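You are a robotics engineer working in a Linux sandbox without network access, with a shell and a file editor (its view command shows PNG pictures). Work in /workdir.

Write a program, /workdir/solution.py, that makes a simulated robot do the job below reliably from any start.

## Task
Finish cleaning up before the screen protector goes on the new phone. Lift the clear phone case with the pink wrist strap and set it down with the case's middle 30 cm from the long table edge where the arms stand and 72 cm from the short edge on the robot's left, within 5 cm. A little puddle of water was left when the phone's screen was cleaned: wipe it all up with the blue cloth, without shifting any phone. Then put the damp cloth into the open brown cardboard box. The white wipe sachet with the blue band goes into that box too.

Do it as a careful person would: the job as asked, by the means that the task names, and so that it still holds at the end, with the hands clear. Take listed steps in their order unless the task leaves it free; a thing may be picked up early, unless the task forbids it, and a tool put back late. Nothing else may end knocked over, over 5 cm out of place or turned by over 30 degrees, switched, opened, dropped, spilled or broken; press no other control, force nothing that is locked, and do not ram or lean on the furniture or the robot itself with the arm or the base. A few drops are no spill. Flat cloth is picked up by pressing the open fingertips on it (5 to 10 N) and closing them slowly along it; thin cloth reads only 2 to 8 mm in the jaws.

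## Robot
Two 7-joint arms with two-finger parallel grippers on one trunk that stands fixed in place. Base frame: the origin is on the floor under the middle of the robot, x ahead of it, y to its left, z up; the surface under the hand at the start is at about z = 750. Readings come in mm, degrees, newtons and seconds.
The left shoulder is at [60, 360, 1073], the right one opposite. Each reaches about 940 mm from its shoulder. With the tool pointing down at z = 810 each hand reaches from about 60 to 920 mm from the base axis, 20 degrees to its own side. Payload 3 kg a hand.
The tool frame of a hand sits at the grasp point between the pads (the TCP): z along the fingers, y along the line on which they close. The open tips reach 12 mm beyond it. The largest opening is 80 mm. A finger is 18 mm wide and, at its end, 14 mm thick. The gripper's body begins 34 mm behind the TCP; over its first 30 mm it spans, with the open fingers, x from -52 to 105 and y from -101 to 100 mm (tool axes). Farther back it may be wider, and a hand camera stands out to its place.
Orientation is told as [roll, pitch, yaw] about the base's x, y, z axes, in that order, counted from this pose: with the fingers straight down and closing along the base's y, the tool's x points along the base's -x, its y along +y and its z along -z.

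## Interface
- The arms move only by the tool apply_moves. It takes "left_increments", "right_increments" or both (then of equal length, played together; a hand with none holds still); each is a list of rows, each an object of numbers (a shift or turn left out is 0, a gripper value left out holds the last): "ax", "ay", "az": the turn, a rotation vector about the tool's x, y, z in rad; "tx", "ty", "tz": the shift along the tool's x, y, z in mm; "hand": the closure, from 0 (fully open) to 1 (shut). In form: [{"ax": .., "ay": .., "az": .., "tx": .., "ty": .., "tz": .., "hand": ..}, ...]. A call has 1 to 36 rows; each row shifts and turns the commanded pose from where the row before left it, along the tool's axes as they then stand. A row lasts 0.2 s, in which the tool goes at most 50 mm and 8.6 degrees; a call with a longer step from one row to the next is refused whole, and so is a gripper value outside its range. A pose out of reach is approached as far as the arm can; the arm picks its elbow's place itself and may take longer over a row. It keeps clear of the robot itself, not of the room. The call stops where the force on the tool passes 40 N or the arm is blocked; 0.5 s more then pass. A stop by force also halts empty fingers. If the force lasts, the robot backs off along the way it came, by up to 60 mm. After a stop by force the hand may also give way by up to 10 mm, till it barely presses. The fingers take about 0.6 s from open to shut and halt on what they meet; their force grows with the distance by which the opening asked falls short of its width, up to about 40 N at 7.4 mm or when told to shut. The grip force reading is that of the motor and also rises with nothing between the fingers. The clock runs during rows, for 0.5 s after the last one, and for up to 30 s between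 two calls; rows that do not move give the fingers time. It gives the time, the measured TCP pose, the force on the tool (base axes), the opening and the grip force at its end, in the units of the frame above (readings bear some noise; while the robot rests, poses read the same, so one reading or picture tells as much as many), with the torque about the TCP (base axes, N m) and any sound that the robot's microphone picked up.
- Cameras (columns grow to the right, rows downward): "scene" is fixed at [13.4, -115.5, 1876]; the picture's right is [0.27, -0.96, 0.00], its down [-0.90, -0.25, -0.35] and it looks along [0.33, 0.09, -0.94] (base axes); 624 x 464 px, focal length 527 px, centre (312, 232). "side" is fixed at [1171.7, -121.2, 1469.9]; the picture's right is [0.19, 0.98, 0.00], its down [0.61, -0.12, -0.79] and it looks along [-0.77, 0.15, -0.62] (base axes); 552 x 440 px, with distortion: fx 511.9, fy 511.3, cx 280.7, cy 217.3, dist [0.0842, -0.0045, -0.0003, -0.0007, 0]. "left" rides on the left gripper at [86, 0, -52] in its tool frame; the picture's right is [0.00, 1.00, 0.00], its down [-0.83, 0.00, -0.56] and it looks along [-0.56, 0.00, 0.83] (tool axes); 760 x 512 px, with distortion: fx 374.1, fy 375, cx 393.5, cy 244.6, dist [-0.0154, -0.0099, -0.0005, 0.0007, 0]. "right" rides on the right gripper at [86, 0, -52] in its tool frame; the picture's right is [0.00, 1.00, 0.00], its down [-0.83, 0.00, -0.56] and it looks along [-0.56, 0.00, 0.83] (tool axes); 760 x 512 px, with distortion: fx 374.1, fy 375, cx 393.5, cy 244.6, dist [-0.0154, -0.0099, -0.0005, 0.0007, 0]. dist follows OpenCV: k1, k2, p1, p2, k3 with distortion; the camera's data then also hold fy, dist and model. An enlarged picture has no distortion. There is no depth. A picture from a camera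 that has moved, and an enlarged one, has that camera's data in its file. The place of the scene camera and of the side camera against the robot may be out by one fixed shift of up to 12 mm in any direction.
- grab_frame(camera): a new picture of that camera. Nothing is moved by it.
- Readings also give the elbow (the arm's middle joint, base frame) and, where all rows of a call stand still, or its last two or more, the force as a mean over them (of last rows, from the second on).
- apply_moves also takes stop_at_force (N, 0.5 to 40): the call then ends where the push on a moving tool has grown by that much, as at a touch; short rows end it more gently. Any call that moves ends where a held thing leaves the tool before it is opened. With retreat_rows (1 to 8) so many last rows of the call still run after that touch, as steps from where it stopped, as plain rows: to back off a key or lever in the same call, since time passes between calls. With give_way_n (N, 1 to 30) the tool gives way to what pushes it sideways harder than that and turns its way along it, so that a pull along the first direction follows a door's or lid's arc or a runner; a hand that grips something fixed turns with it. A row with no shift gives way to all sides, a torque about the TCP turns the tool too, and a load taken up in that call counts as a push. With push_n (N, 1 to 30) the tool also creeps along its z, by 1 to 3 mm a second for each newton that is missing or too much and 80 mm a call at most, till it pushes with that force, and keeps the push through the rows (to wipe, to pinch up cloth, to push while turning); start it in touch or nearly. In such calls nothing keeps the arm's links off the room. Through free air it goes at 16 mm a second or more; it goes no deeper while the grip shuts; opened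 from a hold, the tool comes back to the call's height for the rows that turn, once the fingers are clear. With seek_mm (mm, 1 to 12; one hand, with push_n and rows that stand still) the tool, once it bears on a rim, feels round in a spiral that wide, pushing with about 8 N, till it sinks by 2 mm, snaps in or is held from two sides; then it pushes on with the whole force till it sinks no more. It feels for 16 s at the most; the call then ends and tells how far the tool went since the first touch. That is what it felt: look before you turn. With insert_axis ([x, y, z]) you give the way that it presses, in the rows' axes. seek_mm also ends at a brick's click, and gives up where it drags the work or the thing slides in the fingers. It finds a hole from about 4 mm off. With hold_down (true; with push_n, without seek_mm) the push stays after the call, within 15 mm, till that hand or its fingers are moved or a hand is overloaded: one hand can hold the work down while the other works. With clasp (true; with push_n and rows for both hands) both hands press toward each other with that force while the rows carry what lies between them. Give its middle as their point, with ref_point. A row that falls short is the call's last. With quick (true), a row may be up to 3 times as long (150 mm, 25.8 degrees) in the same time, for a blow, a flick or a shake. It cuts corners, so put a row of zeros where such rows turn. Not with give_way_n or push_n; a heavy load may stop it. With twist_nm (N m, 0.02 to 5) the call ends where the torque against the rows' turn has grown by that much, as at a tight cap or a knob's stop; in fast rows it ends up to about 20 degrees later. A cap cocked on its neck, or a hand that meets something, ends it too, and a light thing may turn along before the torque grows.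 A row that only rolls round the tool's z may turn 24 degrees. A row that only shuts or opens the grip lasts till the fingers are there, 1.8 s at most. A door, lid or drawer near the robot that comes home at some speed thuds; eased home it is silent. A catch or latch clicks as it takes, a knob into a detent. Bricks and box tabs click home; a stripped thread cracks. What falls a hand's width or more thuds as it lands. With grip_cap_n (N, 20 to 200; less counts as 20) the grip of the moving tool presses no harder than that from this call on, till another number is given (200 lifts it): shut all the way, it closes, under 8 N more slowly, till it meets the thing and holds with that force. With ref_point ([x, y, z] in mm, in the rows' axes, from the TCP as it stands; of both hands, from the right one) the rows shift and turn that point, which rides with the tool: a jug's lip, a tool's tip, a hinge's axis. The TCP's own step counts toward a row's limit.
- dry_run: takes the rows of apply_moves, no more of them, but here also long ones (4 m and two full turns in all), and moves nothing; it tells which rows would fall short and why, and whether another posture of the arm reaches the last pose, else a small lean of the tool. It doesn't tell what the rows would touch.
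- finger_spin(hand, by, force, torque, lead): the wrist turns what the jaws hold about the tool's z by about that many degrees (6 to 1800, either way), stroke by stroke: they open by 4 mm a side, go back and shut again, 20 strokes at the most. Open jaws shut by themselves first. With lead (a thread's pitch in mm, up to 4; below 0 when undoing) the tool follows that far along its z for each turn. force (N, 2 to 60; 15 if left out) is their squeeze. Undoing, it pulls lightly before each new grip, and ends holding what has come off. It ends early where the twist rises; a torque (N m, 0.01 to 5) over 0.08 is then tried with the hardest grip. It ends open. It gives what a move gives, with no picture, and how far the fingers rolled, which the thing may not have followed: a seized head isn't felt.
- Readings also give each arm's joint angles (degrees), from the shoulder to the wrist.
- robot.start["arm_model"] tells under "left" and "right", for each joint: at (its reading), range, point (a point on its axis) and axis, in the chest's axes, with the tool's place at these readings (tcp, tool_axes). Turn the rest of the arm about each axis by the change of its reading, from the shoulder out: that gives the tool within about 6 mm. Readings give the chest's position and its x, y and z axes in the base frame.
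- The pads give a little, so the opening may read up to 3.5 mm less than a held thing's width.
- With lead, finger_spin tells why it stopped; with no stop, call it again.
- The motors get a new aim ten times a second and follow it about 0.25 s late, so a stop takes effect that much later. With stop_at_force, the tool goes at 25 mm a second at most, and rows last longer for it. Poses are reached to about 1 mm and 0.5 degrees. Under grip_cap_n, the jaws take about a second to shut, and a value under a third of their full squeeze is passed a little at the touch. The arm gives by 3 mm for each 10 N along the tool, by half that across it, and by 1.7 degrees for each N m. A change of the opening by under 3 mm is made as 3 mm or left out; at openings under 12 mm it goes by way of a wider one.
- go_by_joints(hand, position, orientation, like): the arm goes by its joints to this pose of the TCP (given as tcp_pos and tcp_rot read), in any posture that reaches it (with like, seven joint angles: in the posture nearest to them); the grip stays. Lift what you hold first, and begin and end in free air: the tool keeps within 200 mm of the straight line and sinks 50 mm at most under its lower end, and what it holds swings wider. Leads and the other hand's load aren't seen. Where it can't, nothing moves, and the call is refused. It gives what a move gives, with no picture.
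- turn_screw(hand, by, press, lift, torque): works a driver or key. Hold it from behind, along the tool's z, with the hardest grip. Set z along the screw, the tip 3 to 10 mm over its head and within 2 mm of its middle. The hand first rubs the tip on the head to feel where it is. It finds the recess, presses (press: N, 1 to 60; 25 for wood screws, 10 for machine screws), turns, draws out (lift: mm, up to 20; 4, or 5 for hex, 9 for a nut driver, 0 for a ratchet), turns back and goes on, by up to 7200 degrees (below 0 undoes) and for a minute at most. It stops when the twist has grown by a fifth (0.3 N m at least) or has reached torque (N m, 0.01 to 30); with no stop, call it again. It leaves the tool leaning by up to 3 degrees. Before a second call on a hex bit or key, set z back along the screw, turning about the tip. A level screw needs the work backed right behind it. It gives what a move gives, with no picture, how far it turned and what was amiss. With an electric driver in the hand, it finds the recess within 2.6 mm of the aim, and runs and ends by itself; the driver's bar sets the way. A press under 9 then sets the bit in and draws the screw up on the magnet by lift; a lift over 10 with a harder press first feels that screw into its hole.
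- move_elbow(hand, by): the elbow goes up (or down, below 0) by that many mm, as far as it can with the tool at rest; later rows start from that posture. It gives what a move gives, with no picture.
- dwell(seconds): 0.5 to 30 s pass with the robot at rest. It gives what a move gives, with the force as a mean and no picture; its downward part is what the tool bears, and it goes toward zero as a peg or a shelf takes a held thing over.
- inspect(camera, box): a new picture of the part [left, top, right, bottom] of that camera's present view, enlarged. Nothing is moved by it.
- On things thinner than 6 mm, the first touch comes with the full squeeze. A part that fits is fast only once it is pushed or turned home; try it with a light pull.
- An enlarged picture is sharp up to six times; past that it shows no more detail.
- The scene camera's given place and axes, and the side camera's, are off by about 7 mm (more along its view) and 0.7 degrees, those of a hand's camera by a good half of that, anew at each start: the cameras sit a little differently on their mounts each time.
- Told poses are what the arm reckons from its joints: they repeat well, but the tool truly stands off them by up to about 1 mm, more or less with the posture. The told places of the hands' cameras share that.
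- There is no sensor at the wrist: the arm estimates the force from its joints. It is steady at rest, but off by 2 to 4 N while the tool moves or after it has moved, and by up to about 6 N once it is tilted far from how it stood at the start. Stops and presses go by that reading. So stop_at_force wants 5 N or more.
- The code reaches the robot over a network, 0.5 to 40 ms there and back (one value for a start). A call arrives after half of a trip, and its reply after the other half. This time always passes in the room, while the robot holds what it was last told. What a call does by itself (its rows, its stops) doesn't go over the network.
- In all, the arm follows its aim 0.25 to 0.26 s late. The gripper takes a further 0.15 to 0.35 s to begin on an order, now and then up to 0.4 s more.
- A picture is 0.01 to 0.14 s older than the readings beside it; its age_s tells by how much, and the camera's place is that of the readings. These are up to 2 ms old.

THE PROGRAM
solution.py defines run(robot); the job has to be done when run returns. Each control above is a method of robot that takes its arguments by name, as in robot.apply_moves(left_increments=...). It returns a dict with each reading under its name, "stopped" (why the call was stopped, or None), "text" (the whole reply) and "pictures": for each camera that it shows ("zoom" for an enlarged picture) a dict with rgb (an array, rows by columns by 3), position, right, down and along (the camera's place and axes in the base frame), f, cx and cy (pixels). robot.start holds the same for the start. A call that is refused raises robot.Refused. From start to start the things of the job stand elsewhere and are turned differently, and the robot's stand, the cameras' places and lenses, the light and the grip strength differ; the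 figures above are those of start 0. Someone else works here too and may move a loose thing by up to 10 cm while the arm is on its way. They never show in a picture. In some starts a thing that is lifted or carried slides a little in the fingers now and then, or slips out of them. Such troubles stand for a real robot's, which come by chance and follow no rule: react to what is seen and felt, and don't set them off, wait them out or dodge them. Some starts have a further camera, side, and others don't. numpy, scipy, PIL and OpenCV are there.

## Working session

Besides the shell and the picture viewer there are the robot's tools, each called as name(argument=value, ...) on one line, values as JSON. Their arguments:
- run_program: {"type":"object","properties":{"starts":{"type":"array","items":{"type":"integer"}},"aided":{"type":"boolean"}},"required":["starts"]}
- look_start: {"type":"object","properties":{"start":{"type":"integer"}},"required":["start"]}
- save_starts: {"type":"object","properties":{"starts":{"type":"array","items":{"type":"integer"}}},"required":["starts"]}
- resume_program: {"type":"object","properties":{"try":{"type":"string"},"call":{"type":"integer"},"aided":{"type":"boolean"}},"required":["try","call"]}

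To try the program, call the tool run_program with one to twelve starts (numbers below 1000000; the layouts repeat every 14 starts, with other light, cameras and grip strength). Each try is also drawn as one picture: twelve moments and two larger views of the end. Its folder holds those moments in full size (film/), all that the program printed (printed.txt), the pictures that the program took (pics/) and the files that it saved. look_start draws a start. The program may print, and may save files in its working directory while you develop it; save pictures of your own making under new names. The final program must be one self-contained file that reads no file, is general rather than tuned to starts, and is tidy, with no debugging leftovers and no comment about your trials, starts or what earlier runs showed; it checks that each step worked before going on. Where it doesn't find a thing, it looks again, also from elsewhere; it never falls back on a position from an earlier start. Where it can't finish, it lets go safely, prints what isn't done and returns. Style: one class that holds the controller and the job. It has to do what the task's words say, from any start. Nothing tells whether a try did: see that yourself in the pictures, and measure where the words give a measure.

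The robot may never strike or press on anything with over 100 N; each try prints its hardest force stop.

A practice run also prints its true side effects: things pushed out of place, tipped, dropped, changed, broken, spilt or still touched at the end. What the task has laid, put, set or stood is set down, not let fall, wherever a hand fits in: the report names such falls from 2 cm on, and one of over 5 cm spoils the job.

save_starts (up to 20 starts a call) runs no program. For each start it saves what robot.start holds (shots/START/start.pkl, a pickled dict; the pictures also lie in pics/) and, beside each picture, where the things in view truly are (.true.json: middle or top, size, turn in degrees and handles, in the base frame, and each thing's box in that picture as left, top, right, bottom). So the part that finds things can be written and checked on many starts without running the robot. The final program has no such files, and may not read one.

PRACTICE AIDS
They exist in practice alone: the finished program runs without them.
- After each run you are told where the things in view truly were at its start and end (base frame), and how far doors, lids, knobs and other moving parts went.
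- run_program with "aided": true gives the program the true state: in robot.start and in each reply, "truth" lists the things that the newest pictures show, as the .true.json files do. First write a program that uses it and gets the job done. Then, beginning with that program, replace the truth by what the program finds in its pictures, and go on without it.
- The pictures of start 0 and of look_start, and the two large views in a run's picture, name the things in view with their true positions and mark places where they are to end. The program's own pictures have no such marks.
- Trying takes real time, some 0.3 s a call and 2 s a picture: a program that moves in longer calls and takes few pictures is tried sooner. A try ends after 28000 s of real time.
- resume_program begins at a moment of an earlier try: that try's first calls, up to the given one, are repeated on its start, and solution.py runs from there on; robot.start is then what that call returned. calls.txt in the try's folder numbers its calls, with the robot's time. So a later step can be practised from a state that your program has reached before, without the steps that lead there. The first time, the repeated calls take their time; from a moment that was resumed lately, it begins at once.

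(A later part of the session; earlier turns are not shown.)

run_program(starts=[2,200,201,202,203,204,205,206,207,208,209,210])

```text
start 2: the program ran to its end; ended at 399 s after 176 calls; force stops 4, the hardest at 40 N; side effects: none; picture: runs/028_start2/film.png
truly, at the start (base frame, mm): clear phone case middle [572.0, 234.0, 758.0], turned -133.0 degrees; clear middle patch top [500.0, -370.0, 750.0], turned -90.0 degrees; wet wipe sachet middle [335.0, -318.0, 751.0], turned -86.0 degrees; open cardboard box middle [536.0, -150.0, 815.0], turned -175.0 degrees; microfibre cloth middle [344.0, 218.0, 751.0], its own corners [[262.0, 288.0, 751.0], [274.0, 141.0, 751.0], [421.0, 149.0, 751.0], [409.0, 296.0, 751.0]], 100% lying open; strap collar middle [647.0, 158.0, 756.0], turned to -0.8 degrees (shut -95.0, open 95.0); wrist strap middle [643.0, 103.0, 754.0]; screen protector middle [536.0, 254.0, 751.0], turned -170.0 degrees; backing film middle [540.0, 255.0, 751.0], turned -170.0 degrees; paper sleeve middle [534.0, 269.0, 752.0]
truly, at the end (base frame, mm): clear phone case middle [498.0, -372.0, 756.0], turned -110.0 degrees; clear middle patch top [500.0, -370.0, 750.0], turned -90.0 degrees; wet wipe sachet middle [535.0, -147.0, 775.0], turned -55.0 degrees; open cardboard box middle [536.0, -150.0, 815.0], turned -175.0 degrees; microfibre cloth middle [530.0, -154.0, 765.0], its own corners [[465.0, -166.0, 757.0], [567.0, -197.0, 759.0], [583.0, -126.0, 757.0], [484.0, -133.0, 762.0]], 39% lying open; circle card middle [400.0, -603.0, 750.0], turned -90.0 degrees; clear wrapper middle [433.0, -683.0, 752.0]; triangle card middle [419.0, -581.0, 751.0], turned -54.0 degrees; star card middle [359.0, -613.0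, 751.0], turned -90.0 degrees; card holder middle [461.0, -557.0, 752.0], turned -92.0 degrees; trapezium card middle [336.0, -591.0, 750.0], turned -86.0 degrees; square card middle [300.0, -708.0, 750.0], turned -80.0 degrees
truly, parts that move: strap collar turns from -95 (shut) to 95 (open) degrees: -0.8 at the start, -3 to 95 on the way, 0.1 at the end; strap ring turns from -55 (shut) to 105 (open) degrees: 0.1 at the start, -21.9 to 69.6 on the way, 40.5 at the end; new phone volume down key slides from 0 (shut) to 1 (open) mm: -0 at the start, -0 to -0 on the way, -0 at the end; new phone volume up key slides from 0 (shut) to 1 (open) mm: -0 at the start, -0 to -0 on the way, -0 at the end; new phone power key slides from 0 (shut) to 1 (open) mm: -0 at the start, -0 to -0 on the way, -0 at the end
Trouble: the jaws missed the cloth
Trouble: the jaws missed the cloth
All done.
table [203.4, 351.2, -0.5] clock 399.2

start 200: the program ran to its end; ended at 385 s after 250 calls; force stops 0; side effects: none; picture: runs/028_start200/film.png
truly, at the start (base frame, mm): clear phone case middle [572.0, 284.0, 758.0], turned -133.0 degrees; clear middle patch top [500.0, -320.0, 750.0], turned -90.0 degrees; wet wipe sachet middle [322.0, -94.0, 751.0], turned 175.0 degrees; open cardboard box middle [567.0, -104.0, 815.0], turned -7.0 degrees; microfibre cloth middle [344.0, 268.0, 751.0], its own corners [[262.0, 339.0, 751.0], [274.0, 191.0, 751.0], [421.0, 199.0, 751.0], [409.0, 346.0, 751.0]], 100% lying open; paper sleeve middle [534.0, 319.0, 752.0]; screen protector middle [536.0, 304.0, 751.0], turned -170.0 degrees; backing film middle [540.0, 305.0, 751.0], turned -170.0 degrees; felt squeegee middle [760.0, -235.0, 753.0], turned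 -78.0 degrees
truly, at the end (base frame, mm): clear phone case middle [507.0, -326.0, 756.0], turned 110.0 degrees; clear middle patch top [500.0, -320.0, 750.0], turned -90.0 degrees; wet wipe sachet middle [567.0, -107.0, 757.0], turned 143.0 degrees; open cardboard box middle [567.0, -104.0, 815.0], turned -7.0 degrees; microfibre cloth middle [344.0, 268.0, 751.0], its own corners [[262.0, 339.0, 751.0], [274.0, 191.0, 751.0], [421.0, 199.0, 751.0], [409.0, 346.0, 751.0]], 100% lying open; clear wrapper middle [433.0, -633.0, 752.0]; circle card middle [400.0, -553.0, 750.0], turned -90.0 degrees; star card middle [360.0, -563.0, 751.0], turned -90.0 degrees; triangle card middle [420.0, -531.0, 751.0], turned -54.0 degrees; square card middle [300.0, -658.0, 750.0], turned -80.0 degrees; trapezium card middle [336.0, -541.0, 750.0], turned -85.0 degrees; card holder middle [462.0, -507.0, 752.0], turned -92.0 degrees; spare card holder middle [481.0, -741.0, 751.0], turned 97.0 degrees
truly, parts that move: strap collar turns from -95 (shut) to 95 (open) degrees: -0.8 at the start, -8.6 to 95 on the way, 0.1 at the end; strap ring turns from -55 (shut) to 105 (open) degrees: 0.1 at the start, 0 to 77.2 on the way, 38.2 at the end; new phone volume up key slides from 0 (shut) to 1 (open) mm: -0 at the start, -0 to -0 on the way, -0 at the end; new phone volume down key slides from 0 (shut) to 1 (open) mm: -0 at the start, -0 to -0 on the way, -0 at the end; new phone power key slides from 0 (shut) to 1 (open) mm: -0 at the start, -0 to -0 on the way, -0 at the end
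Trouble: the cloth has been moved
Trouble: the cloth has been moved
Trouble: the cloth has been moved
Trouble: the cloth has been moved
Trouble: the cloth has been moved
Trouble: the cloth has been moved
Trouble: the cloth has been moved
Trouble: the cloth has been moved
Trouble: the cloth has been moved
Trouble: the cloth has been moved
Trouble: the cloth has been moved
Trouble: the cloth has been moved
Trouble: the cloth has been moved
Trouble: the cloth has been moved
Trouble: the cloth has been moved
Trouble: the cloth has been moved
Trouble: the sachet has been moved
Not done: wiping the phone, putting the cloth into the box
table [207.0, 394.0, 0.0] clock 385.3

start 201: the program ran to its end; ended at 341 s after 166 calls; force stops 0; side effects: none; picture: runs/028_start201/film.png
truly, at the start (base frame, mm): clear phone case middle [622.0, 334.0, 758.0], turned -133.0 degrees; clear middle patch top [550.0, -270.0, 750.0], turned -90.0 degrees; wet wipe sachet middle [362.0, -218.0, 751.0], turned 89.0 degrees; open cardboard box middle [661.0, 21.0, 815.0], turned -93.0 degrees; microfibre cloth middle [394.0, 318.0, 751.0], its own corners [[312.0, 388.0, 751.0], [324.0, 241.0, 751.0], [471.0, 249.0, 751.0], [459.0, 396.0, 751.0]], 100% lying open
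truly, at the end (base frame, mm): clear phone case middle [553.0, -269.0, 756.0], turned 30.0 degrees; clear middle patch top [550.0, -270.0, 750.0], turned -90.0 degrees; wet wipe sachet middle [658.0, 23.0, 769.0], turned 62.0 degrees; open cardboard box middle [661.0, 21.0, 815.0], turned -93.0 degrees; microfibre cloth middle [652.0, 23.0, 762.0], its own corners [[648.0, 92.0, 757.0], [612.0, 2.0, 757.0], [648.0, -42.0, 757.0], [684.0, 88.0, 758.0]], 38% lying open; square card middle [350.0, -608.0, 750.0], turned -80.0 degrees; clear wrapper middle [483.0, -583.0, 752.0]; star card middle [409.0, -513.0, 751.0], turned -90.0 degrees; spare card holder middle [531.0, -691.0, 751.0], turned 96.0 degrees; circle card middle [450.0, -503.0, 750.0], turned -90.0 degrees; trapezium card middle [386.0, -491.0, 750.0], turned -86.0 degrees; triangle card middle [469.0, -481.0, 751.0], turned -54.0 degrees
truly, parts that move: strap collar turns from -95 (shut) to 95 (open) degrees: -0.8 at the start, -1.6 to 93.7 on the way, 0.1 at the end; strap ring turns from -55 (shut) to 105 (open) degrees: 0.1 at the start, -18.8 to 38.2 on the way, 31.4 at the end; new phone volume up key slides from 0 (shut) to 1 (open) mm: -0 at the start, -0 to -0 on the way, -0 at the end; new phone volume down key slides from 0 (shut) to 1 (open) mm: -0 at the start, -0 to -0 on the way, -0 at the end; new phone power key slides from 0 (shut) to 1 (open) mm: -0 at the start, -0 to -0 on the way, -0 at the end
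Trouble: the sachet slipped out of the fingers
All done.
table [247.2, 447.2, 0.5] clock 340.9

start 202: the program ran to its end; ended at 269 s after 127 calls; force stops 0; side effects: none; picture: runs/028_start202/film.png
truly, at the start (base frame, mm): clear phone case middle [572.0, 334.0, 758.0], turned -133.0 degrees; clear middle patch top [500.0, -270.0, 750.0], turned -90.0 degrees; wet wipe sachet middle [348.0, -186.0, 751.0], turned -109.0 degrees; open cardboard box middle [561.0, -24.0, 815.0], turned -12.0 degrees; microfibre cloth middle [344.0, 318.0, 751.0], its own corners [[262.0, 389.0, 751.0], [274.0, 241.0, 751.0], [421.0, 249.0, 751.0], [409.0, 396.0, 751.0]], 100% lying open; strap collar middle [647.0, 258.0, 756.0], turned to -0.8 degrees (shut -95.0, open 95.0); screen protector middle [536.0, 354.0, 751.0], turned -170.0 degrees; backing film middle [540.0, 355.0, 751.0], turned -170.0 degrees; paper sleeve middle [534.0, 369.0, 752.0]; wrist strap middle [643.0, 203.0, 754.0]
truly, at the end (base frame, mm): clear phone case middle [493.0, -287.0, 756.0], turned -70.0 degrees; clear middle patch top [500.0, -270.0, 750.0], turned -90.0 degrees; wet wipe sachet middle [563.0, -26.0, 772.0], turned -133.0 degrees; open cardboard box middle [561.0, -24.0, 815.0], turned -12.0 degrees; microfibre cloth middle [559.0, -24.0, 763.0], its own corners [[488.0, -25.0, 757.0], [611.0, -52.0, 756.0], [623.0, -33.0, 757.0], [519.0, 28.0, 759.0]], 45% lying open; clear wrapper middle [433.0, -583.0, 752.0]; spare card holder middle [481.0, -691.0, 751.0], turned 97.0 degrees; square card middle [300.0, -608.0, 750.0], turned -80.0 degrees; star card middle [360.0, -513.0, 751.0], turned -90.0 degrees; circle card middle [400.0, -503.0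, 750.0], turned -90.0 degrees; triangle card middle [420.0, -481.0, 751.0], turned -54.0 degrees; trapezium card middle [336.0, -491.0, 750.0], turned -85.0 degrees
truly, parts that move: strap collar turns from -95 (shut) to 95 (open) degrees: -0.8 at the start, -2 to 95 on the way, 0.1 at the end; new phone volume down key slides from 0 (shut) to 1 (open) mm: -0 at the start, -0 to -0 on the way, -0 at the end; new phone volume up key slides from 0 (shut) to 1 (open) mm: -0 at the start, -0 to -0 on the way, -0 at the end; strap ring turns from -55 (shut) to 105 (open) degrees: 0.1 at the start, 0.1 to 36.9 on the way, 36.9 at the end; new phone power key slides from 0 (shut) to 1 (open) mm: -0 at the start, -0 to -0 on the way, -0 at the end
All done.
table [206.8, 459.4, -1.0] clock 268.7

start 203: the program ran to its end; ended at 340 s after 166 calls; force stops 0; side effects: none; picture: runs/028_start203/film.png
truly, at the start (base frame, mm): clear phone case middle [622.0, 334.0, 758.0], turned -133.0 degrees; clear middle patch top [550.0, -270.0, 750.0], turned -90.0 degrees; wet wipe sachet middle [389.0, -260.0, 751.0], turned 4.0 degrees; open cardboard box middle [624.0, -62.0, 815.0], turned 1.0 degrees; microfibre cloth middle [394.0, 318.0, 751.0], its own corners [[312.0, 388.0, 751.0], [324.0, 241.0, 751.0], [471.0, 249.0, 751.0], [459.0, 396.0, 751.0]], 100% lying open; paper sleeve middle [584.0, 369.0, 752.0]; screen protector middle [586.0, 354.0, 751.0], turned -170.0 degrees; backing film middle [590.0, 355.0, 751.0], turned -170.0 degrees; strap collar middle [697.0, 258.0, 756.0], turned to -0.8 degrees (shut -95.0, open 95.0); wrist strap middle [693.0, 203.0, 754.0]; felt squeegee middle [809.0, -185.0, 753.0], turned -78.0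 degrees
truly, at the end (base frame, mm): clear phone case middle [552.0, -272.0, 756.0], turned 130.0 degrees; clear middle patch top [550.0, -270.0, 750.0], turned -90.0 degrees; wet wipe sachet middle [389.0, -260.0, 751.0], turned 4.0 degrees; open cardboard box middle [624.0, -62.0, 815.0], turned 1.0 degrees; microfibre cloth middle [613.0, -68.0, 773.0], its own corners [[585.0, -84.0, 757.0], [641.0, -77.0, 756.0], [668.0, -70.0, 756.0], [566.0, -89.0, 756.0]], 29% lying open; square card middle [350.0, -608.0, 750.0], turned -80.0 degrees; clear wrapper middle [483.0, -583.0, 752.0]; star card middle [409.0, -513.0, 751.0], turned -90.0 degrees; spare card holder middle [531.0, -691.0, 751.0], turned 96.0 degrees; circle card middle [450.0, -503.0, 750.0], turned -90.0 degrees; trapezium card middle [386.0, -491.0, 750.0], turned -86.0 degrees; triangle card middle [469.0, -481.0, 751.0], turned -54.0 degrees
truly, parts that move: strap collar turns from -95 (shut) to 95 (open) degrees: -0.8 at the start, -9.7 to 93.9 on the way, -0.6 at the end; new phone power key slides from 0 (shut) to 1 (open) mm: -0 at the start, -0 to -0 on the way, -0 at the end; new phone volume down key slides from 0 (shut) to 1 (open) mm: -0 at the start, -0 to -0 on the way, -0 at the end; strap ring turns from -55 (shut) to 105 (open) degrees: 0.1 at the start, -24.6 to 21.5 on the way, 20.7 at the end; new phone volume up key slides from 0 (shut) to 1 (open) mm: -0 at the start, -0 to -0 on the way, -0 at the end
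Trouble: the sachet was not found
Trouble: the sachet was not found
Not done: putting the sachet into the box
table [246.9, 457.4, -0.2] clock 339.6

start 204: the program ran to its end; ended at 375 s after 189 calls; force stops 2, the hardest at 40 N; side effects: none; picture: runs/028_start204/film.png
truly, at the start (base frame, mm): clear phone case middle [572.0, 234.0, 758.0], turned -133.0 degrees; clear middle patch top [500.0, -370.0, 750.0], turned -90.0 degrees; wet wipe sachet middle [291.0, -172.0, 751.0], turned 104.0 degrees; open cardboard box middle [542.0, -120.0, 815.0], turned -177.0 degrees; microfibre cloth middle [344.0, 218.0, 751.0], its own corners [[262.0, 289.0, 751.0], [274.0, 141.0, 751.0], [421.0, 149.0, 751.0], [409.0, 296.0, 751.0]], 100% lying open; screen protector middle [536.0, 254.0, 751.0], turned -170.0 degrees; backing film middle [540.0, 255.0, 751.0], turned -170.0 degrees; paper sleeve middle [534.0, 269.0, 752.0]; strap ring middle [640.0, 175.0, 756.0], turned to 0.1 degrees (shut -55.0, open 105.0); strap collar middle [647.0, 158.0, 756.0], turned to -0.8 degrees (shut -95.0, open 95.0); wrist strap middle [643.0, 103.0, 754.0]; new phone middle [400.0, 50.0, 755.0], turned -90.0 degrees; felt squeegee middle [760.0, -285.0, 753.0], turned -78.0 degrees
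truly, at the end (base frame, mm): clear phone case middle [497.0, -371.0, 756.0], turned -110.0 degrees; clear middle patch top [500.0, -370.0, 750.0], turned -90.0 degrees; wet wipe sachet middle [548.0, -112.0, 779.0], turned 92.0 degrees; open cardboard box middle [542.0, -120.0, 815.0], turned -177.0 degrees; microfibre cloth middle [543.0, -118.0, 764.0], its own corners [[479.0, -140.0, 757.0], [581.0, -140.0, 757.0], [573.0, -71.0, 757.0], [508.0, -109.0, 763.0]], 33% lying open; circle card middle [400.0, -603.0, 750.0], turned -90.0 degrees; clear wrapper middle [433.0, -683.0, 752.0]; triangle card middle [420.0, -581.0, 751.0], turned -54.0 degrees; star card middle [360.0, -613.0, 751.0], turned -90.0 degrees; card holder middle [462.0, -557.0, 752.0], turned -92.0 degrees; trapezium card middle [336.0, -591.0, 750.0], turned -85.0 degrees
truly, parts that move: strap ring turns from -55 (shut) to 105 (open) degrees: 0.1 at the start, -1 to 57.2 on the way, 39.5 at the end; strap collar turns from -95 (shut) to 95 (open) degrees: -0.8 at the start, -3 to 95 on the way, 0 at the end; new phone volume up key slides from 0 (shut) to 1 (open) mm: -0 at the start, -0 to -0 on the way, -0 at the end; new phone volume down key slides from 0 (shut) to 1 (open) mm: -0 at the start, -0 to -0 on the way, -0 at the end; new phone power key slides from 0 (shut) to 1 (open) mm: -0 at the start, -0 to -0 on the way, -0 at the end
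Trouble: the cloth has been moved
Trouble: the cloth has been moved
Trouble: the jaws missed the cloth
Trouble: the cloth has been moved
Trouble: the cloth has been moved
All done.
table [202.4, 351.2, -0.5] clock 375.2

start 205: the program ran to its end; ended at 422 s after 227 calls; force stops 4, the hardest at 40 N; side effects: none; picture: runs/028_start205/film.png
truly, at the start (base frame, mm): clear phone case middle [572.0, 234.0, 758.0], turned -133.0 degrees; clear middle patch top [500.0, -370.0, 750.0], turned -90.0 degrees; wet wipe sachet middle [431.0, -66.0, 751.0], turned -8.0 degrees; open cardboard box middle [573.0, -120.0, 815.0], turned -90.0 degrees; microfibre cloth middle [344.0, 218.0, 751.0], its own corners [[262.0, 288.0, 751.0], [274.0, 141.0, 751.0], [421.0, 149.0, 751.0], [409.0, 296.0, 751.0]], 100% lying open; screen protector middle [536.0, 254.0, 751.0], turned -170.0 degrees; felt squeegee middle [759.0, -285.0, 753.0], turned -78.0 degrees; backing film middle [540.0, 255.0, 751.0], turned -170.0 degrees; paper sleeve middle [534.0, 269.0, 752.0]; strap collar middle [647.0, 158.0, 756.0], turned to -0.8 degrees (shut -95.0, open 95.0); wrist strap middle [643.0, 103.0, 754.0]; fitting tray middle [785.0, -120.0, 756.0], turned -2.0 degrees; blue phone middle [800.0, 225.0, 755.0], turned -9.0 degrees; silicone phone case middle [800.0, 225.0, 755.0], turned -9.0 degrees
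truly, at the end (base frame, mm): clear phone case middle [496.0, -366.0, 756.0], turned -100.0 degrees; clear middle patch top [500.0, -370.0, 750.0], turned -90.0 degrees; wet wipe sachet middle [571.0, -121.0, 788.0], turned -30.0 degrees; open cardboard box middle [573.0, -120.0, 815.0], turned -90.0 degrees; microfibre cloth middle [563.0, -115.0, 771.0], its own corners [[523.0, -91.0, 757.0], [543.0, -139.0, 759.0], [550.0, -132.0, 758.0], [563.0, -74.0, 758.0]], 33% lying open; circle card middle [400.0, -603.0, 750.0], turned -90.0 degrees; clear wrapper middle [433.0, -683.0, 752.0]; triangle card middle [419.0, -581.0, 751.0], turned -54.0 degrees; star card middle [359.0, -613.0, 751.0], turned -90.0 degrees; card holder middle [461.0, -557.0, 752.0], turned -92.0 degrees; trapezium card middle [336.0, -591.0, 750.0], turned -86.0 degrees; square card middle [300.0, -708.0, 750.0], turned -80.0 degrees
truly, parts that move: strap collar turns from -95 (shut) to 95 (open) degrees: -0.8 at the start, -4 to 95 on the way, 0.1 at the end; strap ring turns from -55 (shut) to 105 (open) degrees: 0.1 at the start, -6.5 to 76.6 on the way, 37.2 at the end; new phone volume down key slides from 0 (shut) to 1 (open) mm: -0 at the start, -0 to -0 on the way, -0 at the end; new phone volume up key slides from 0 (shut) to 1 (open) mm: -0 at the start, -0 to -0 on the way, -0 at the end; new phone power key slides from 0 (shut) to 1 (open) mm: -0 at the start, -0 to -0 on the way, -0 at the end
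Trouble: the cloth has been moved
Trouble: the cloth has been moved
Trouble: the cloth has been moved
Trouble: the cloth has been moved
Trouble: the cloth has been moved
Trouble: the cloth has been moved
Trouble: the left arm was stopped: stopped in row 1 (left hand): the force on the tool passed its limit at 40 N (the readings are from after the stop); the commanded pose is now the measured one
All done.
table [199.4, 357.2, -0.5] clock 422.3

start 206: the program ran to its end; ended at 452 s after 212 calls; force stops 1, the hardest at 40 N; side effects: none; picture: runs/028_start206/film.png
truly, at the start (base frame, mm): clear phone case middle [622.0, 284.0, 758.0], turned -133.0 degrees; clear middle patch top [550.0, -320.0, 750.0], turned -90.0 degrees; wet wipe sachet middle [277.0, 91.0, 751.0], turned 80.0 degrees; open cardboard box middle [513.0, -101.0, 815.0], turned 175.0 degrees; microfibre cloth middle [394.0, 268.0, 751.0], its own corners [[312.0, 338.0, 751.0], [324.0, 191.0, 751.0], [471.0, 199.0, 751.0], [459.0, 346.0, 751.0]], 100% lying open; felt squeegee middle [809.0, -235.0, 753.0], turned -78.0 degrees; paper sleeve middle [584.0, 319.0, 752.0]; screen protector middle [586.0, 304.0, 751.0], turned -170.0 degrees; backing film middle [590.0, 305.0, 751.0], turned -170.0 degrees; new phone middle [450.0, 100.0, 755.0], turned -90.0 degrees; fitting tray middle [835.0, -70.0, 756.0], turned -2.0 degrees
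truly, at the end (base frame, mm): clear phone case middle [532.0, -310.0, 756.0], turned 120.0 degrees; clear middle patch top [550.0, -320.0, 750.0], turned -90.0 degrees; wet wipe sachet middle [510.0, -105.0, 775.0], turned 64.0 degrees; open cardboard box middle [513.0, -101.0, 815.0], turned 175.0 degrees; microfibre cloth middle [507.0, -96.0, 765.0], its own corners [[480.0, -97.0, 756.0], [553.0, -113.0, 756.0], [542.0, -121.0, 759.0], [448.0, -67.0, 757.0]], 30% lying open; clear wrapper middle [483.0, -633.0, 752.0]; star card middle [409.0, -563.0, 751.0], turned -90.0 degrees; square card middle [350.0, -658.0, 750.0], turned -80.0 degrees; circle card middle [450.0, -553.0, 750.0], turned -90.0 degrees; trapezium card middle [386.0, -541.0, 750.0], turned -86.0 degrees; triangle card middle [469.0, -531.0, 751.0], turned -54.0 degrees; card holder middle [511.0, -507.0, 752.0], turned -92.0 degrees; spare card holder middle [531.0, -741.0, 751.0], turned 96.0 degrees
truly, parts that move: strap ring turns from -55 (shut) to 105 (open) degrees: 0.1 at the start, 0.1 to 76.7 on the way, 38.1 at the end; strap collar turns from -95 (shut) to 95 (open) degrees: -0.8 at the start, -0.8 to 95 on the way, 0.1 at the end; new phone volume up key slides from 0 (shut) to 1 (open) mm: -0 at the start, -0 to -0 on the way, -0 at the end; new phone volume down key slides from 0 (shut) to 1 (open) mm: -0 at the start, -0 to -0 on the way, -0 at the end; new phone power key slides from 0 (shut) to 1 (open) mm: -0 at the start, -0 to -0 on the way, -0 at the end
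Trouble: the cloth has been moved
Trouble: the cloth has been moved
Trouble: the sachet slipped out of the fingers
All done.
table [247.0, 403.0, 0.0] clock 451.9

start 207: the program ran to its end; ended at 435 s after 221 calls; force stops 1, the hardest at 40 N; side effects: none; picture: runs/028_start207/film.png
truly, at the start (base frame, mm): clear phone case middle [622.0, 234.0, 758.0], turned -133.0 degrees; clear middle patch top [550.0, -370.0, 750.0], turned -90.0 degrees; wet wipe sachet middle [465.0, -164.0, 751.0], turned 124.0 degrees; open cardboard box middle [623.0, -120.0, 815.0], turned -90.0 degrees; microfibre cloth middle [394.0, 218.0, 751.0], its own corners [[312.0, 288.0, 751.0], [324.0, 141.0, 751.0], [471.0, 149.0, 751.0], [459.0, 296.0, 751.0]], 100% lying open; screen protector middle [586.0, 254.0, 751.0], turned -170.0 degrees; backing film middle [590.0, 255.0, 751.0], turned -170.0 degrees; paper sleeve middle [584.0, 269.0, 752.0]; strap collar middle [697.0, 158.0, 756.0], turned to -0.8 degrees (shut -95.0, open 95.0); wrist strap middle [693.0, 103.0, 754.0]; new phone middle [450.0, 50.0, 755.0], turned -90.0 degrees
truly, at the end (base frame, mm): clear phone case middle [551.0, -368.0, 756.0], turned -100.0 degrees; clear middle patch top [550.0, -370.0, 750.0], turned -90.0 degrees; wet wipe sachet middle [628.0, -131.0, 778.0], turned 76.0 degrees; open cardboard box middle [623.0, -120.0, 815.0], turned -90.0 degrees; microfibre cloth middle [631.0, -106.0, 768.0], its own corners [[613.0, -117.0, 757.0], [623.0, -130.0, 763.0], [636.0, -78.0, 757.0], [589.0, -64.0, 757.0]], 27% lying open; star card middle [409.0, -613.0, 751.0], turned -90.0 degrees; trapezium card middle [386.0, -591.0, 750.0], turned -86.0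 degrees; circle card middle [450.0, -603.0, 750.0], turned -90.0 degrees; triangle card middle [469.0, -581.0, 751.0], turned -54.0 degrees; clear wrapper middle [483.0, -683.0, 752.0]; square card middle [350.0, -708.0, 750.0], turned -80.0 degrees; card holder middle [511.0, -557.0, 752.0], turned -92.0 degrees
truly, parts that move: strap collar turns from -95 (shut) to 95 (open) degrees: -0.8 at the start, -3.4 to 95 on the way, 0.1 at the end; strap ring turns from -55 (shut) to 105 (open) degrees: 0.1 at the start, 0.1 to 76.1 on the way, 37.7 at the end; new phone power key slides from 0 (shut) to 1 (open) mm: -0 at the start, -0 to -0 on the way, -0 at the end; new phone volume down key slides from 0 (shut) to 1 (open) mm: -0 at the start, -0 to -0 on the way, -0 at the end; new phone volume up key slides from 0 (shut) to 1 (open) mm: -0 at the start, -0 to -0 on the way, -0 at the end
Trouble: the cloth has been moved
Trouble: the cloth has been moved
Trouble: the cloth has been moved
Trouble: the cloth has been moved
Trouble: the cloth slipped out of the fingers
All done.
table [253.7, 353.4, -0.2] clock 435.4

start 208: the program ran to its end; ended at 476 s after 230 calls; force stops 0; side effects: none; picture: runs/028_start208/film.png
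truly, at the start (base frame, mm): clear phone case middle [622.0, 234.0, 758.0], turned -133.0 degrees; clear middle patch top [550.0, -370.0, 750.0], turned -90.0 degrees; wet wipe sachet middle [376.0, -163.0, 751.0], turned -157.0 degrees; open cardboard box middle [595.0, -132.0, 815.0], turned -88.0 degrees; microfibre cloth middle [394.0, 218.0, 751.0], its own corners [[312.0, 288.0, 751.0], [324.0, 141.0, 751.0], [471.0, 149.0, 751.0], [459.0, 296.0, 751.0]], 100% lying open; strap ring middle [690.0, 175.0, 756.0], turned to 0.1 degrees (shut -55.0, open 105.0); strap collar middle [697.0, 158.0, 756.0], turned to -0.8 degrees (shut -95.0, open 95.0); screen protector middle [586.0, 254.0, 751.0], turned -170.0 degrees; backing film middle [590.0, 255.0, 751.0], turned -170.0 degrees; paper sleeve middle [584.0, 269.0, 752.0]; wrist strap middle [693.0, 103.0, 754.0]; felt squeegee middle [809.0, -285.0, 753.0], turned -78.0 degrees
truly, at the end (base frame, mm): clear phone case middle [543.0, -375.0, 755.0], turned 70.0 degrees; clear middle patch top [550.0, -370.0, 750.0], turned -90.0 degrees; wet wipe sachet middle [591.0, -131.0, 779.0], turned -176.0 degrees; open cardboard box middle [595.0, -132.0, 815.0], turned -88.0 degrees; microfibre cloth middle [584.0, -121.0, 765.0], its own corners [[551.0, -71.0, 757.0], [572.0, -165.0, 759.0], [567.0, -165.0, 764.0], [588.0, -67.0, 757.0]], 37% lying open; star card middle [409.0, -613.0, 751.0], turned -90.0 degrees; trapezium card middle [386.0, -591.0, 750.0], turned -86.0 degrees; circle card middle [450.0, -603.0, 750.0], turned -90.0 degrees; triangle card middle [469.0, -581.0, 751.0], turned -54.0 degrees; clear wrapper middle [483.0, -683.0, 752.0]; square card middle [350.0, -708.0, 750.0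], turned -80.0 degrees; card holder middle [511.0, -557.0, 752.0], turned -92.0 degrees
truly, parts that move: strap ring turns from -55 (shut) to 105 (open) degrees: 0.1 at the start, -25.5 to 76.3 on the way, 45.7 at the end; strap collar turns from -95 (shut) to 95 (open) degrees: -0.8 at the start, -11.9 to 95 on the way, -11.9 at the end; new phone volume down key slides from 0 (shut) to 1 (open) mm: -0 at the start, -0 to -0 on the way, -0 at the end; new phone volume up key slides from 0 (shut) to 1 (open) mm: -0 at the start, -0 to -0 on the way, -0 at the end; new phone power key slides from 0 (shut) to 1 (open) mm: -0 at the start, -0 to -0 on the way, -0 at the end
Trouble: the case slipped out of the fingers
Trouble: a finger came down on the case's wall
Trouble: a finger came down on the case's wall
Trouble: a finger came down on the case's wall
All done.
table [252.4, 345.8, -0.5] clock 476.2

start 209: the program ran to its end; ended at 273 s after 130 calls; force stops 1, the hardest at 40 N; side effects: none; picture: runs/028_start209/film.png
truly, at the start (base frame, mm): clear phone case middle [622.0, 334.0, 758.0], turned -133.0 degrees; clear middle patch top [550.0, -270.0, 750.0], turned -90.0 degrees; wet wipe sachet middle [363.0, -49.0, 751.0], turned 151.0 degrees; open cardboard box middle [623.0, -20.0, 815.0], turned -90.0 degrees; microfibre cloth middle [394.0, 318.0, 751.0], its own corners [[312.0, 388.0, 751.0], [324.0, 241.0, 751.0], [471.0, 249.0, 751.0], [459.0, 396.0, 751.0]], 100% lying open; paper sleeve middle [584.0, 369.0, 752.0]; screen protector middle [586.0, 354.0, 751.0], turned -170.0 degrees; backing film middle [590.0, 355.0, 751.0], turned -170.0 degrees; strap collar middle [697.0, 258.0, 756.0], turned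 to -0.8 degrees (shut -95.0, open 95.0); new phone middle [450.0, 150.0, 755.0], turned -90.0 degrees; wrist strap middle [693.0, 203.0, 754.0]; new phone volume up key middle [498.0, 112.0, 756.0], slid to -0.0 (shut 0.0, open 1.0); new phone volume down key middle [483.0, 112.0, 756.0], slid to -0.0 (shut 0.0, open 1.0); new phone power key middle [462.0, 112.0, 756.0], slid to -0.0 (shut 0.0, open 1.0); felt squeegee middle [809.0, -185.0, 753.0], turned -78.0 degrees
truly, at the end (base frame, mm): clear phone case middle [550.0, -270.0, 756.0], turned 130.0 degrees; clear middle patch top [550.0, -270.0, 750.0], turned -90.0 degrees; wet wipe sachet middle [624.0, -21.0, 784.0], turned 157.0 degrees; open cardboard box middle [623.0, -20.0, 815.0], turned -90.0 degrees; microfibre cloth middle [627.0, -3.0, 767.0], its own corners [[607.0, 18.0, 758.0], [618.0, -43.0, 756.0], [613.0, -36.0, 760.0], [634.0, 40.0, 762.0]], 33% lying open; square card middle [350.0, -608.0, 750.0], turned -80.0 degrees; clear wrapper middle [483.0, -583.0, 752.0]; star card middle [409.0, -513.0, 751.0], turned -90.0 degrees; circle card middle [450.0, -503.0, 750.0], turned -90.0 degrees; spare card holder middle [531.0, -691.0, 751.0], turned 96.0 degrees; trapezium card middle [386.0, -491.0, 750.0], turned -86.0 degrees; triangle card middle [469.0, -481.0, 751.0], turned -54.0 degrees
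truly, parts that move: strap collar turns from -95 (shut) to 95 (open) degrees: -0.8 at the start, -7.1 to 95 on the way, 0.1 at the end; new phone volume up key slides from 0 (shut) to 1 (open) mm: -0 at the start, -0 to -0 on the way, -0 at the end; new phone volume down key slides from 0 (shut) to 1 (open) mm: -0 at the start, -0 to -0 on the way, -0 at the end; new phone power key slides from 0 (shut) to 1 (open) mm: -0 at the start, -0 to -0 on the way, -0 at the end; strap ring turns from -55 (shut) to 105 (open) degrees: 0.1 at the start, 0.1 to 77.1 on the way, 36.8 at the end
All done.
table [252.9, 451.4, -0.2] clock 273.2

start 210: the program ran to its end; ended at 315 s after 146 calls; force stops 1, the hardest at 40 N; side effects: none; picture: runs/028_start210/film.png
truly, at the start (base frame, mm): clear phone case middle [572.0, 334.0, 758.0], turned -133.0 degrees; clear middle patch top [500.0, -270.0, 750.0], turned -90.0 degrees; wet wipe sachet middle [282.0, -119.0, 751.0], turned -116.0 degrees; open cardboard box middle [573.0, -20.0, 815.0], turned -90.0 degrees; microfibre cloth middle [344.0, 318.0, 751.0], its own corners [[262.0, 388.0, 751.0], [274.0, 241.0, 751.0], [421.0, 249.0, 751.0], [409.0, 396.0, 751.0]], 100% lying open; screen protector middle [536.0, 354.0, 751.0], turned -170.0 degrees; backing film middle [540.0, 355.0, 751.0], turned -170.0 degrees; strap ring middle [640.0, 275.0, 756.0], turned to 0.1 degrees (shut -55.0, open 105.0); paper sleeve middle [534.0, 369.0, 752.0]; strap collar middle [647.0, 258.0, 756.0], turned to -0.8 degrees (shut -95.0, open 95.0); felt squeegee middle [759.0, -185.0, 753.0], turned -78.0 degrees; wrist strap middle [643.0, 203.0, 754.0]; new phone volume up key middle [448.0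, 112.0, 756.0], slid to -0.0 (shut 0.0, open 1.0); fitting tray middle [785.0, -20.0, 756.0], turned -2.0 degrees
truly, at the end (base frame, mm): clear phone case middle [498.0, -272.0, 756.0], turned 90.0 degrees; clear middle patch top [500.0, -270.0, 750.0], turned -90.0 degrees; wet wipe sachet middle [535.0, -6.0, 759.0], turned -93.0 degrees; open cardboard box middle [573.0, -20.0, 815.0], turned -90.0 degrees; microfibre cloth middle [584.0, -27.0, 768.0], its own corners [[554.0, -23.0, 756.0], [604.0, -18.0, 756.0], [637.0, -15.0, 758.0], [563.0, -6.0, 756.0]], 22% lying open; clear wrapper middle [433.0, -583.0, 752.0]; spare card holder middle [481.0, -691.0, 751.0], turned 96.0 degrees; square card middle [300.0, -608.0, 750.0], turned -80.0 degrees; star card middle [359.0, -513.0, 751.0], turned -90.0 degrees; circle card middle [400.0, -503.0, 750.0], turned -90.0 degrees; triangle card middle [419.0, -481.0, 751.0], turned -54.0 degrees; trapezium card middle [336.0, -491.0, 750.0], turned -86.0 degrees
truly, parts that move: strap ring turns from -55 (shut) to 105 (open) degrees: 0.1 at the start, -4.9 to 30 on the way, 30 at the end; strap collar turns from -95 (shut) to 95 (open) degrees: -0.8 at the start, -1.7 to 95 on the way, 0.1 at the end; new phone volume up key slides from 0 (shut) to 1 (open) mm: -0 at the start, -0 to -0 on the way, -0 at the end; new phone volume down key slides from 0 (shut) to 1 (open) mm: -0 at the start, -0 to -0 on the way, -0 at the end; new phone power key slides from 0 (shut) to 1 (open) mm: -0 at the start, -0 to -0 on the way, -0 at the end
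Trouble: the cloth slipped out of the fingers
All done.
table [197.9, 449.6, -0.2] clock 314.6
```

```bash
cd /workdir; ls runs | tail -15; wc -l src/*.py; cat dev/odd.sh; dev/odd.sh 028 | head -150
```

```text
027_start110
027_start2
027_start6
028_start2
028_start200
028_start201
028_start202
028_start203
028_start204
028_start205
028_start206
028_start207
028_start208
028_start209
028_start210
  219 src/a_head.py
  216 src/b_motion.py
  401 src/c_vision.py
  562 src/d_job.py
 1398 total
#!/bin/sh
# only the unusual lines of each trace
cd /workdir
for d in runs/$1_start*; do echo "== ${d#runs/}: $(grep -c 'survey' $d/trace.txt) surveys; scr $(grep check_screen $d/trace.txt | sed 's/.*-> //; s/mm2//; s/, /,/g' | tr '\n' ' ') td $(grep 'touch_down ->' $d/trace.txt | awk '{printf "%s ", $4}') open $(grep 'take(' $d/trace.txt | awk '{printf "%s ", $NF}')"
grep -e '! [^m]' -e 'can_follow' -e 'stop:' -e 'clings -> True' -e 'in_box.*False' -e 'reach' -e fallen $d/trace.txt | grep -v 'hover_over' | sed 's/RuntimeError//; s/, /,/g; s/the force on the tool.* limit//' | cut -c1-150; done
== 028_start2: 1 surveys; scr 2266 [402.9,56.0,0.6]  0 [401.9,57.0,-0.0]   td 763.2 764.0 763.7 763.8 763.4 773.9 762.6  open 0.9 1.7 54.2 
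133 stop: row 2 (left hand):  a 80.0 [-0.4,-1.2,3.8] 763.6
156 ! take ('the jaws missed the cloth') {'left': ([342.7,217.6,763.4],0.0),'right': ([411.1,-629.9,1170.9],80.0)}
185 stop: row 1 (left hand):  a 79.5 [-0.5,-1.6,1.5] 763.6
205 ! take ('the jaws missed the cloth') {'left': ([338.7,216.1,763.4],0.0),'right': ([411.1,-629.9,1170.9],80.0)}
208 stop: row 2 (left hand):  a 80.0 [-1.5,0.3,3.4] 763.7
234 stop: row 2 (left hand):  a 80.0 [-0.3,-1.5,2.2] 763.7
340 can_follow(right) -> False
== 028_start200: 1 surveys; scr  td 763.3 763.5 762.5  open 1.0 54.0 
115 ! hover ('the cloth has been moved') 
129 ! hover ('the cloth has been moved') 
142 ! hover ('the cloth has been moved') 
155 ! hover ('the cloth has been moved') 
168 ! hover ('the cloth has been moved') 
181 ! hover ('the cloth has been moved') 
194 ! hover ('the cloth has been moved') 
208 ! hover ('the cloth has been moved') 
221 ! hover ('the cloth has been moved') 
234 ! hover ('the cloth has been moved') 
248 ! hover ('the cloth has been moved') 
261 ! hover ('the cloth has been moved') 
274 ! hover ('the cloth has been moved') 
287 ! hover ('the cloth has been moved') 
301 ! hover ('the cloth has been moved') 
314 ! hover ('the cloth has been moved') 
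331 ! hover ('the sachet has been moved') 
== 028_start201: 1 surveys; scr 2475 [450.9,149.4,-0.0]  0 [449.9,149.4,-0.6]   td 764.5 771.9 771.9 771.9 763.6 773.9 762.6 761.7  open 1.2 2.8 49.2 54.0 
269 ! play ('the sachet slipped out of the fingers') {'left': ([411.4,630.1,1172.0],80.0),'right': ([464.5,-136.1,911.3],0.0)}
276 has_fallen_in(sachet) -> False
== 028_start202: 1 surveys; scr 2480 [399.0,148.6,-0.0]  0 [399.0,148.6,-0.0]   td 764.7 765.3 764.0 773.3 762.5  open 1.3 2.3 54.1 
== 028_start203: 5 surveys; scr 2631 [445.9,142.7,179.4]  0 [448.9,152.7,180.0]   td 762.9 763.9 763.5 775.8  open 1.0 6.7 
275 ! find LookupError('the sachet was not found') 
324 ! find LookupError('the sachet was not found') 
== 028_start204: 1 surveys; scr 2458 [402.1,49.4,-1.2]  0 [401.1,49.4,-1.2]   td 762.8 763.0 763.4 763.5 774.5 762.3  open 1.2 1.6 49.2 
118 ! hover ('the cloth has been moved') 
133 ! hover ('the cloth has been moved') 
157 stop: row 2 (left hand):  a 80.0 [0.1,-3.4,0.2] 763.3
165 stop: row 1 (left hand):  a 80.0 [0.8,-2.5,1.3] 763.3
176 ! take ('the jaws missed the cloth') {'left': ([344.0,215.7,763.2],0.0),'right': ([410.2,-630.0,1169.2],79.6)}
192 ! hover ('the cloth has been moved') 
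206 ! hover ('the cloth has been moved') 
== 028_start205: 1 surveys; scr 2328 [399.0,55.7,-0.0]  0 [399.0,55.7,-0.6]   td 762.4 762.9 763.7 763.7 773.2 767.0 762.1  open 1.2 1.6 1.6 54.0 
116 ! hover ('the cloth has been moved') 
131 ! hover ('the cloth has been moved') 
145 ! hover ('the cloth has been moved') 
158 ! hover ('the cloth has been moved') 
172 ! hover ('the cloth has been moved') 
186 ! hover ('the cloth has been moved') 
223 stop: row 1 (left hand):  a 1.6 [-1.9,2.9,-0.5] 764.3
258 stop: row 2 (left hand):  a 80.0 [-1.0,0.7,2.9] 763.6
261 stop: row 2 (left hand):  a 80.0 [-1.6,2.0,-0.2] 764.4
265 stop: row 2 (left hand):  a 80.0 [-0.5,1.3,0.7] 764.2
== 028_start206: 1 surveys; scr 2548 [449.1,93.7,0.6]  528 [448.1,95.7,0.6]  502 [450.1,95.7,-0.0]  0 [450.1,93.7,0.6]   td 762.9 764.1 763.7 774.6 774.5 776.3 762.9 763.1  open 1.1 1.9 54.2 54.2 
120 ! hover ('the cloth has been moved') 
133 ! hover ('the cloth has been moved') 
388 ! play ('the sachet slipped out of the fingers') {'left': ([284.8,86.6,767.9],12.6),'right': ([409.9,-628.7,1168.6],80.0)}
395 has_fallen_in(sachet) -> False
406 stop: row 14 (left hand):   70.1 [0.1,-0.4,-0.9] 763.2
== 028_start207: 1 surveys; scr 249 ! check_screen RuntimeError('the cloth slipped out of the fingers')  2538 [448.3,46.8,-0.6]  0 [448.3,47.8,-0.6]   td 764.7 765.0 762.5 765.1 763.6 764.7 773.6 765.1 762.3  open 1.3 1.0 6.6 5.0 49.2 
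163 ! hover ('the cloth has been moved') 
177 ! hover ('the cloth has been moved') 
190 ! hover ('the cloth has been moved') 
204 ! hover ('the cloth has been moved') 
249 ! play ('the cloth slipped out of the fingers') {'left': ([417.4,206.0,1005.1],0.0),'right': ([410.8,-630.5,1170.2],79.9)}
249 ! check_screen ('the cloth slipped out of the fingers') 
282 stop: row 16 (left hand):   5.0 [2.4,-0.5,2.4] 765.2
== 028_start208: 1 surveys; scr 1913 [450.2,51.0,0.6]  0 [451.2,52.0,0.0]   td 762.7 764.7 764.0 789.4 784.3 788.1 787.8 767.1 763.5 773.4 762.4  open 1.2 1.6 1.6 2.3 54.2 
133 ! play ('the case slipped out of the fingers') {'left': ([410.4,631.1,1166.4],80.0),'right': ([617.3,100.2,916.3],0.0)}
== 028_start209: 1 surveys; scr 2508 [447.7,149.1,-0.6]  0 [450.7,150.1,-0.0]   td 763.3 763.7 763.7 774.6 762.7  open 1.1 1.7 54.0 
131 stop: row 2 (left hand):  a 79.5 [-1.3,0.6,-2.9] 763.7
== 028_start210: 1 surveys; scr 152 ! check_screen RuntimeError('the cloth slipped out of the fingers')  2369 [401.3,151.8,0.6]  0 [400.3,147.8,0.6]   td 763.4 764.5 763.1 764.9 774.3 762.5  open 1.4 7.4 5.4 49.1 
127 stop: row 1 (left hand):  a 77.0 [0.5,-1.1,2.0] 763.7
152 ! play ('the cloth slipped out of the fingers') {'left': ([380.4,300.0,1004.8],0.0),'right': ([409.0,-629.7,1170.7],80.0)}
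152 ! check_screen ('the cloth slipped out of the fingers') 
```

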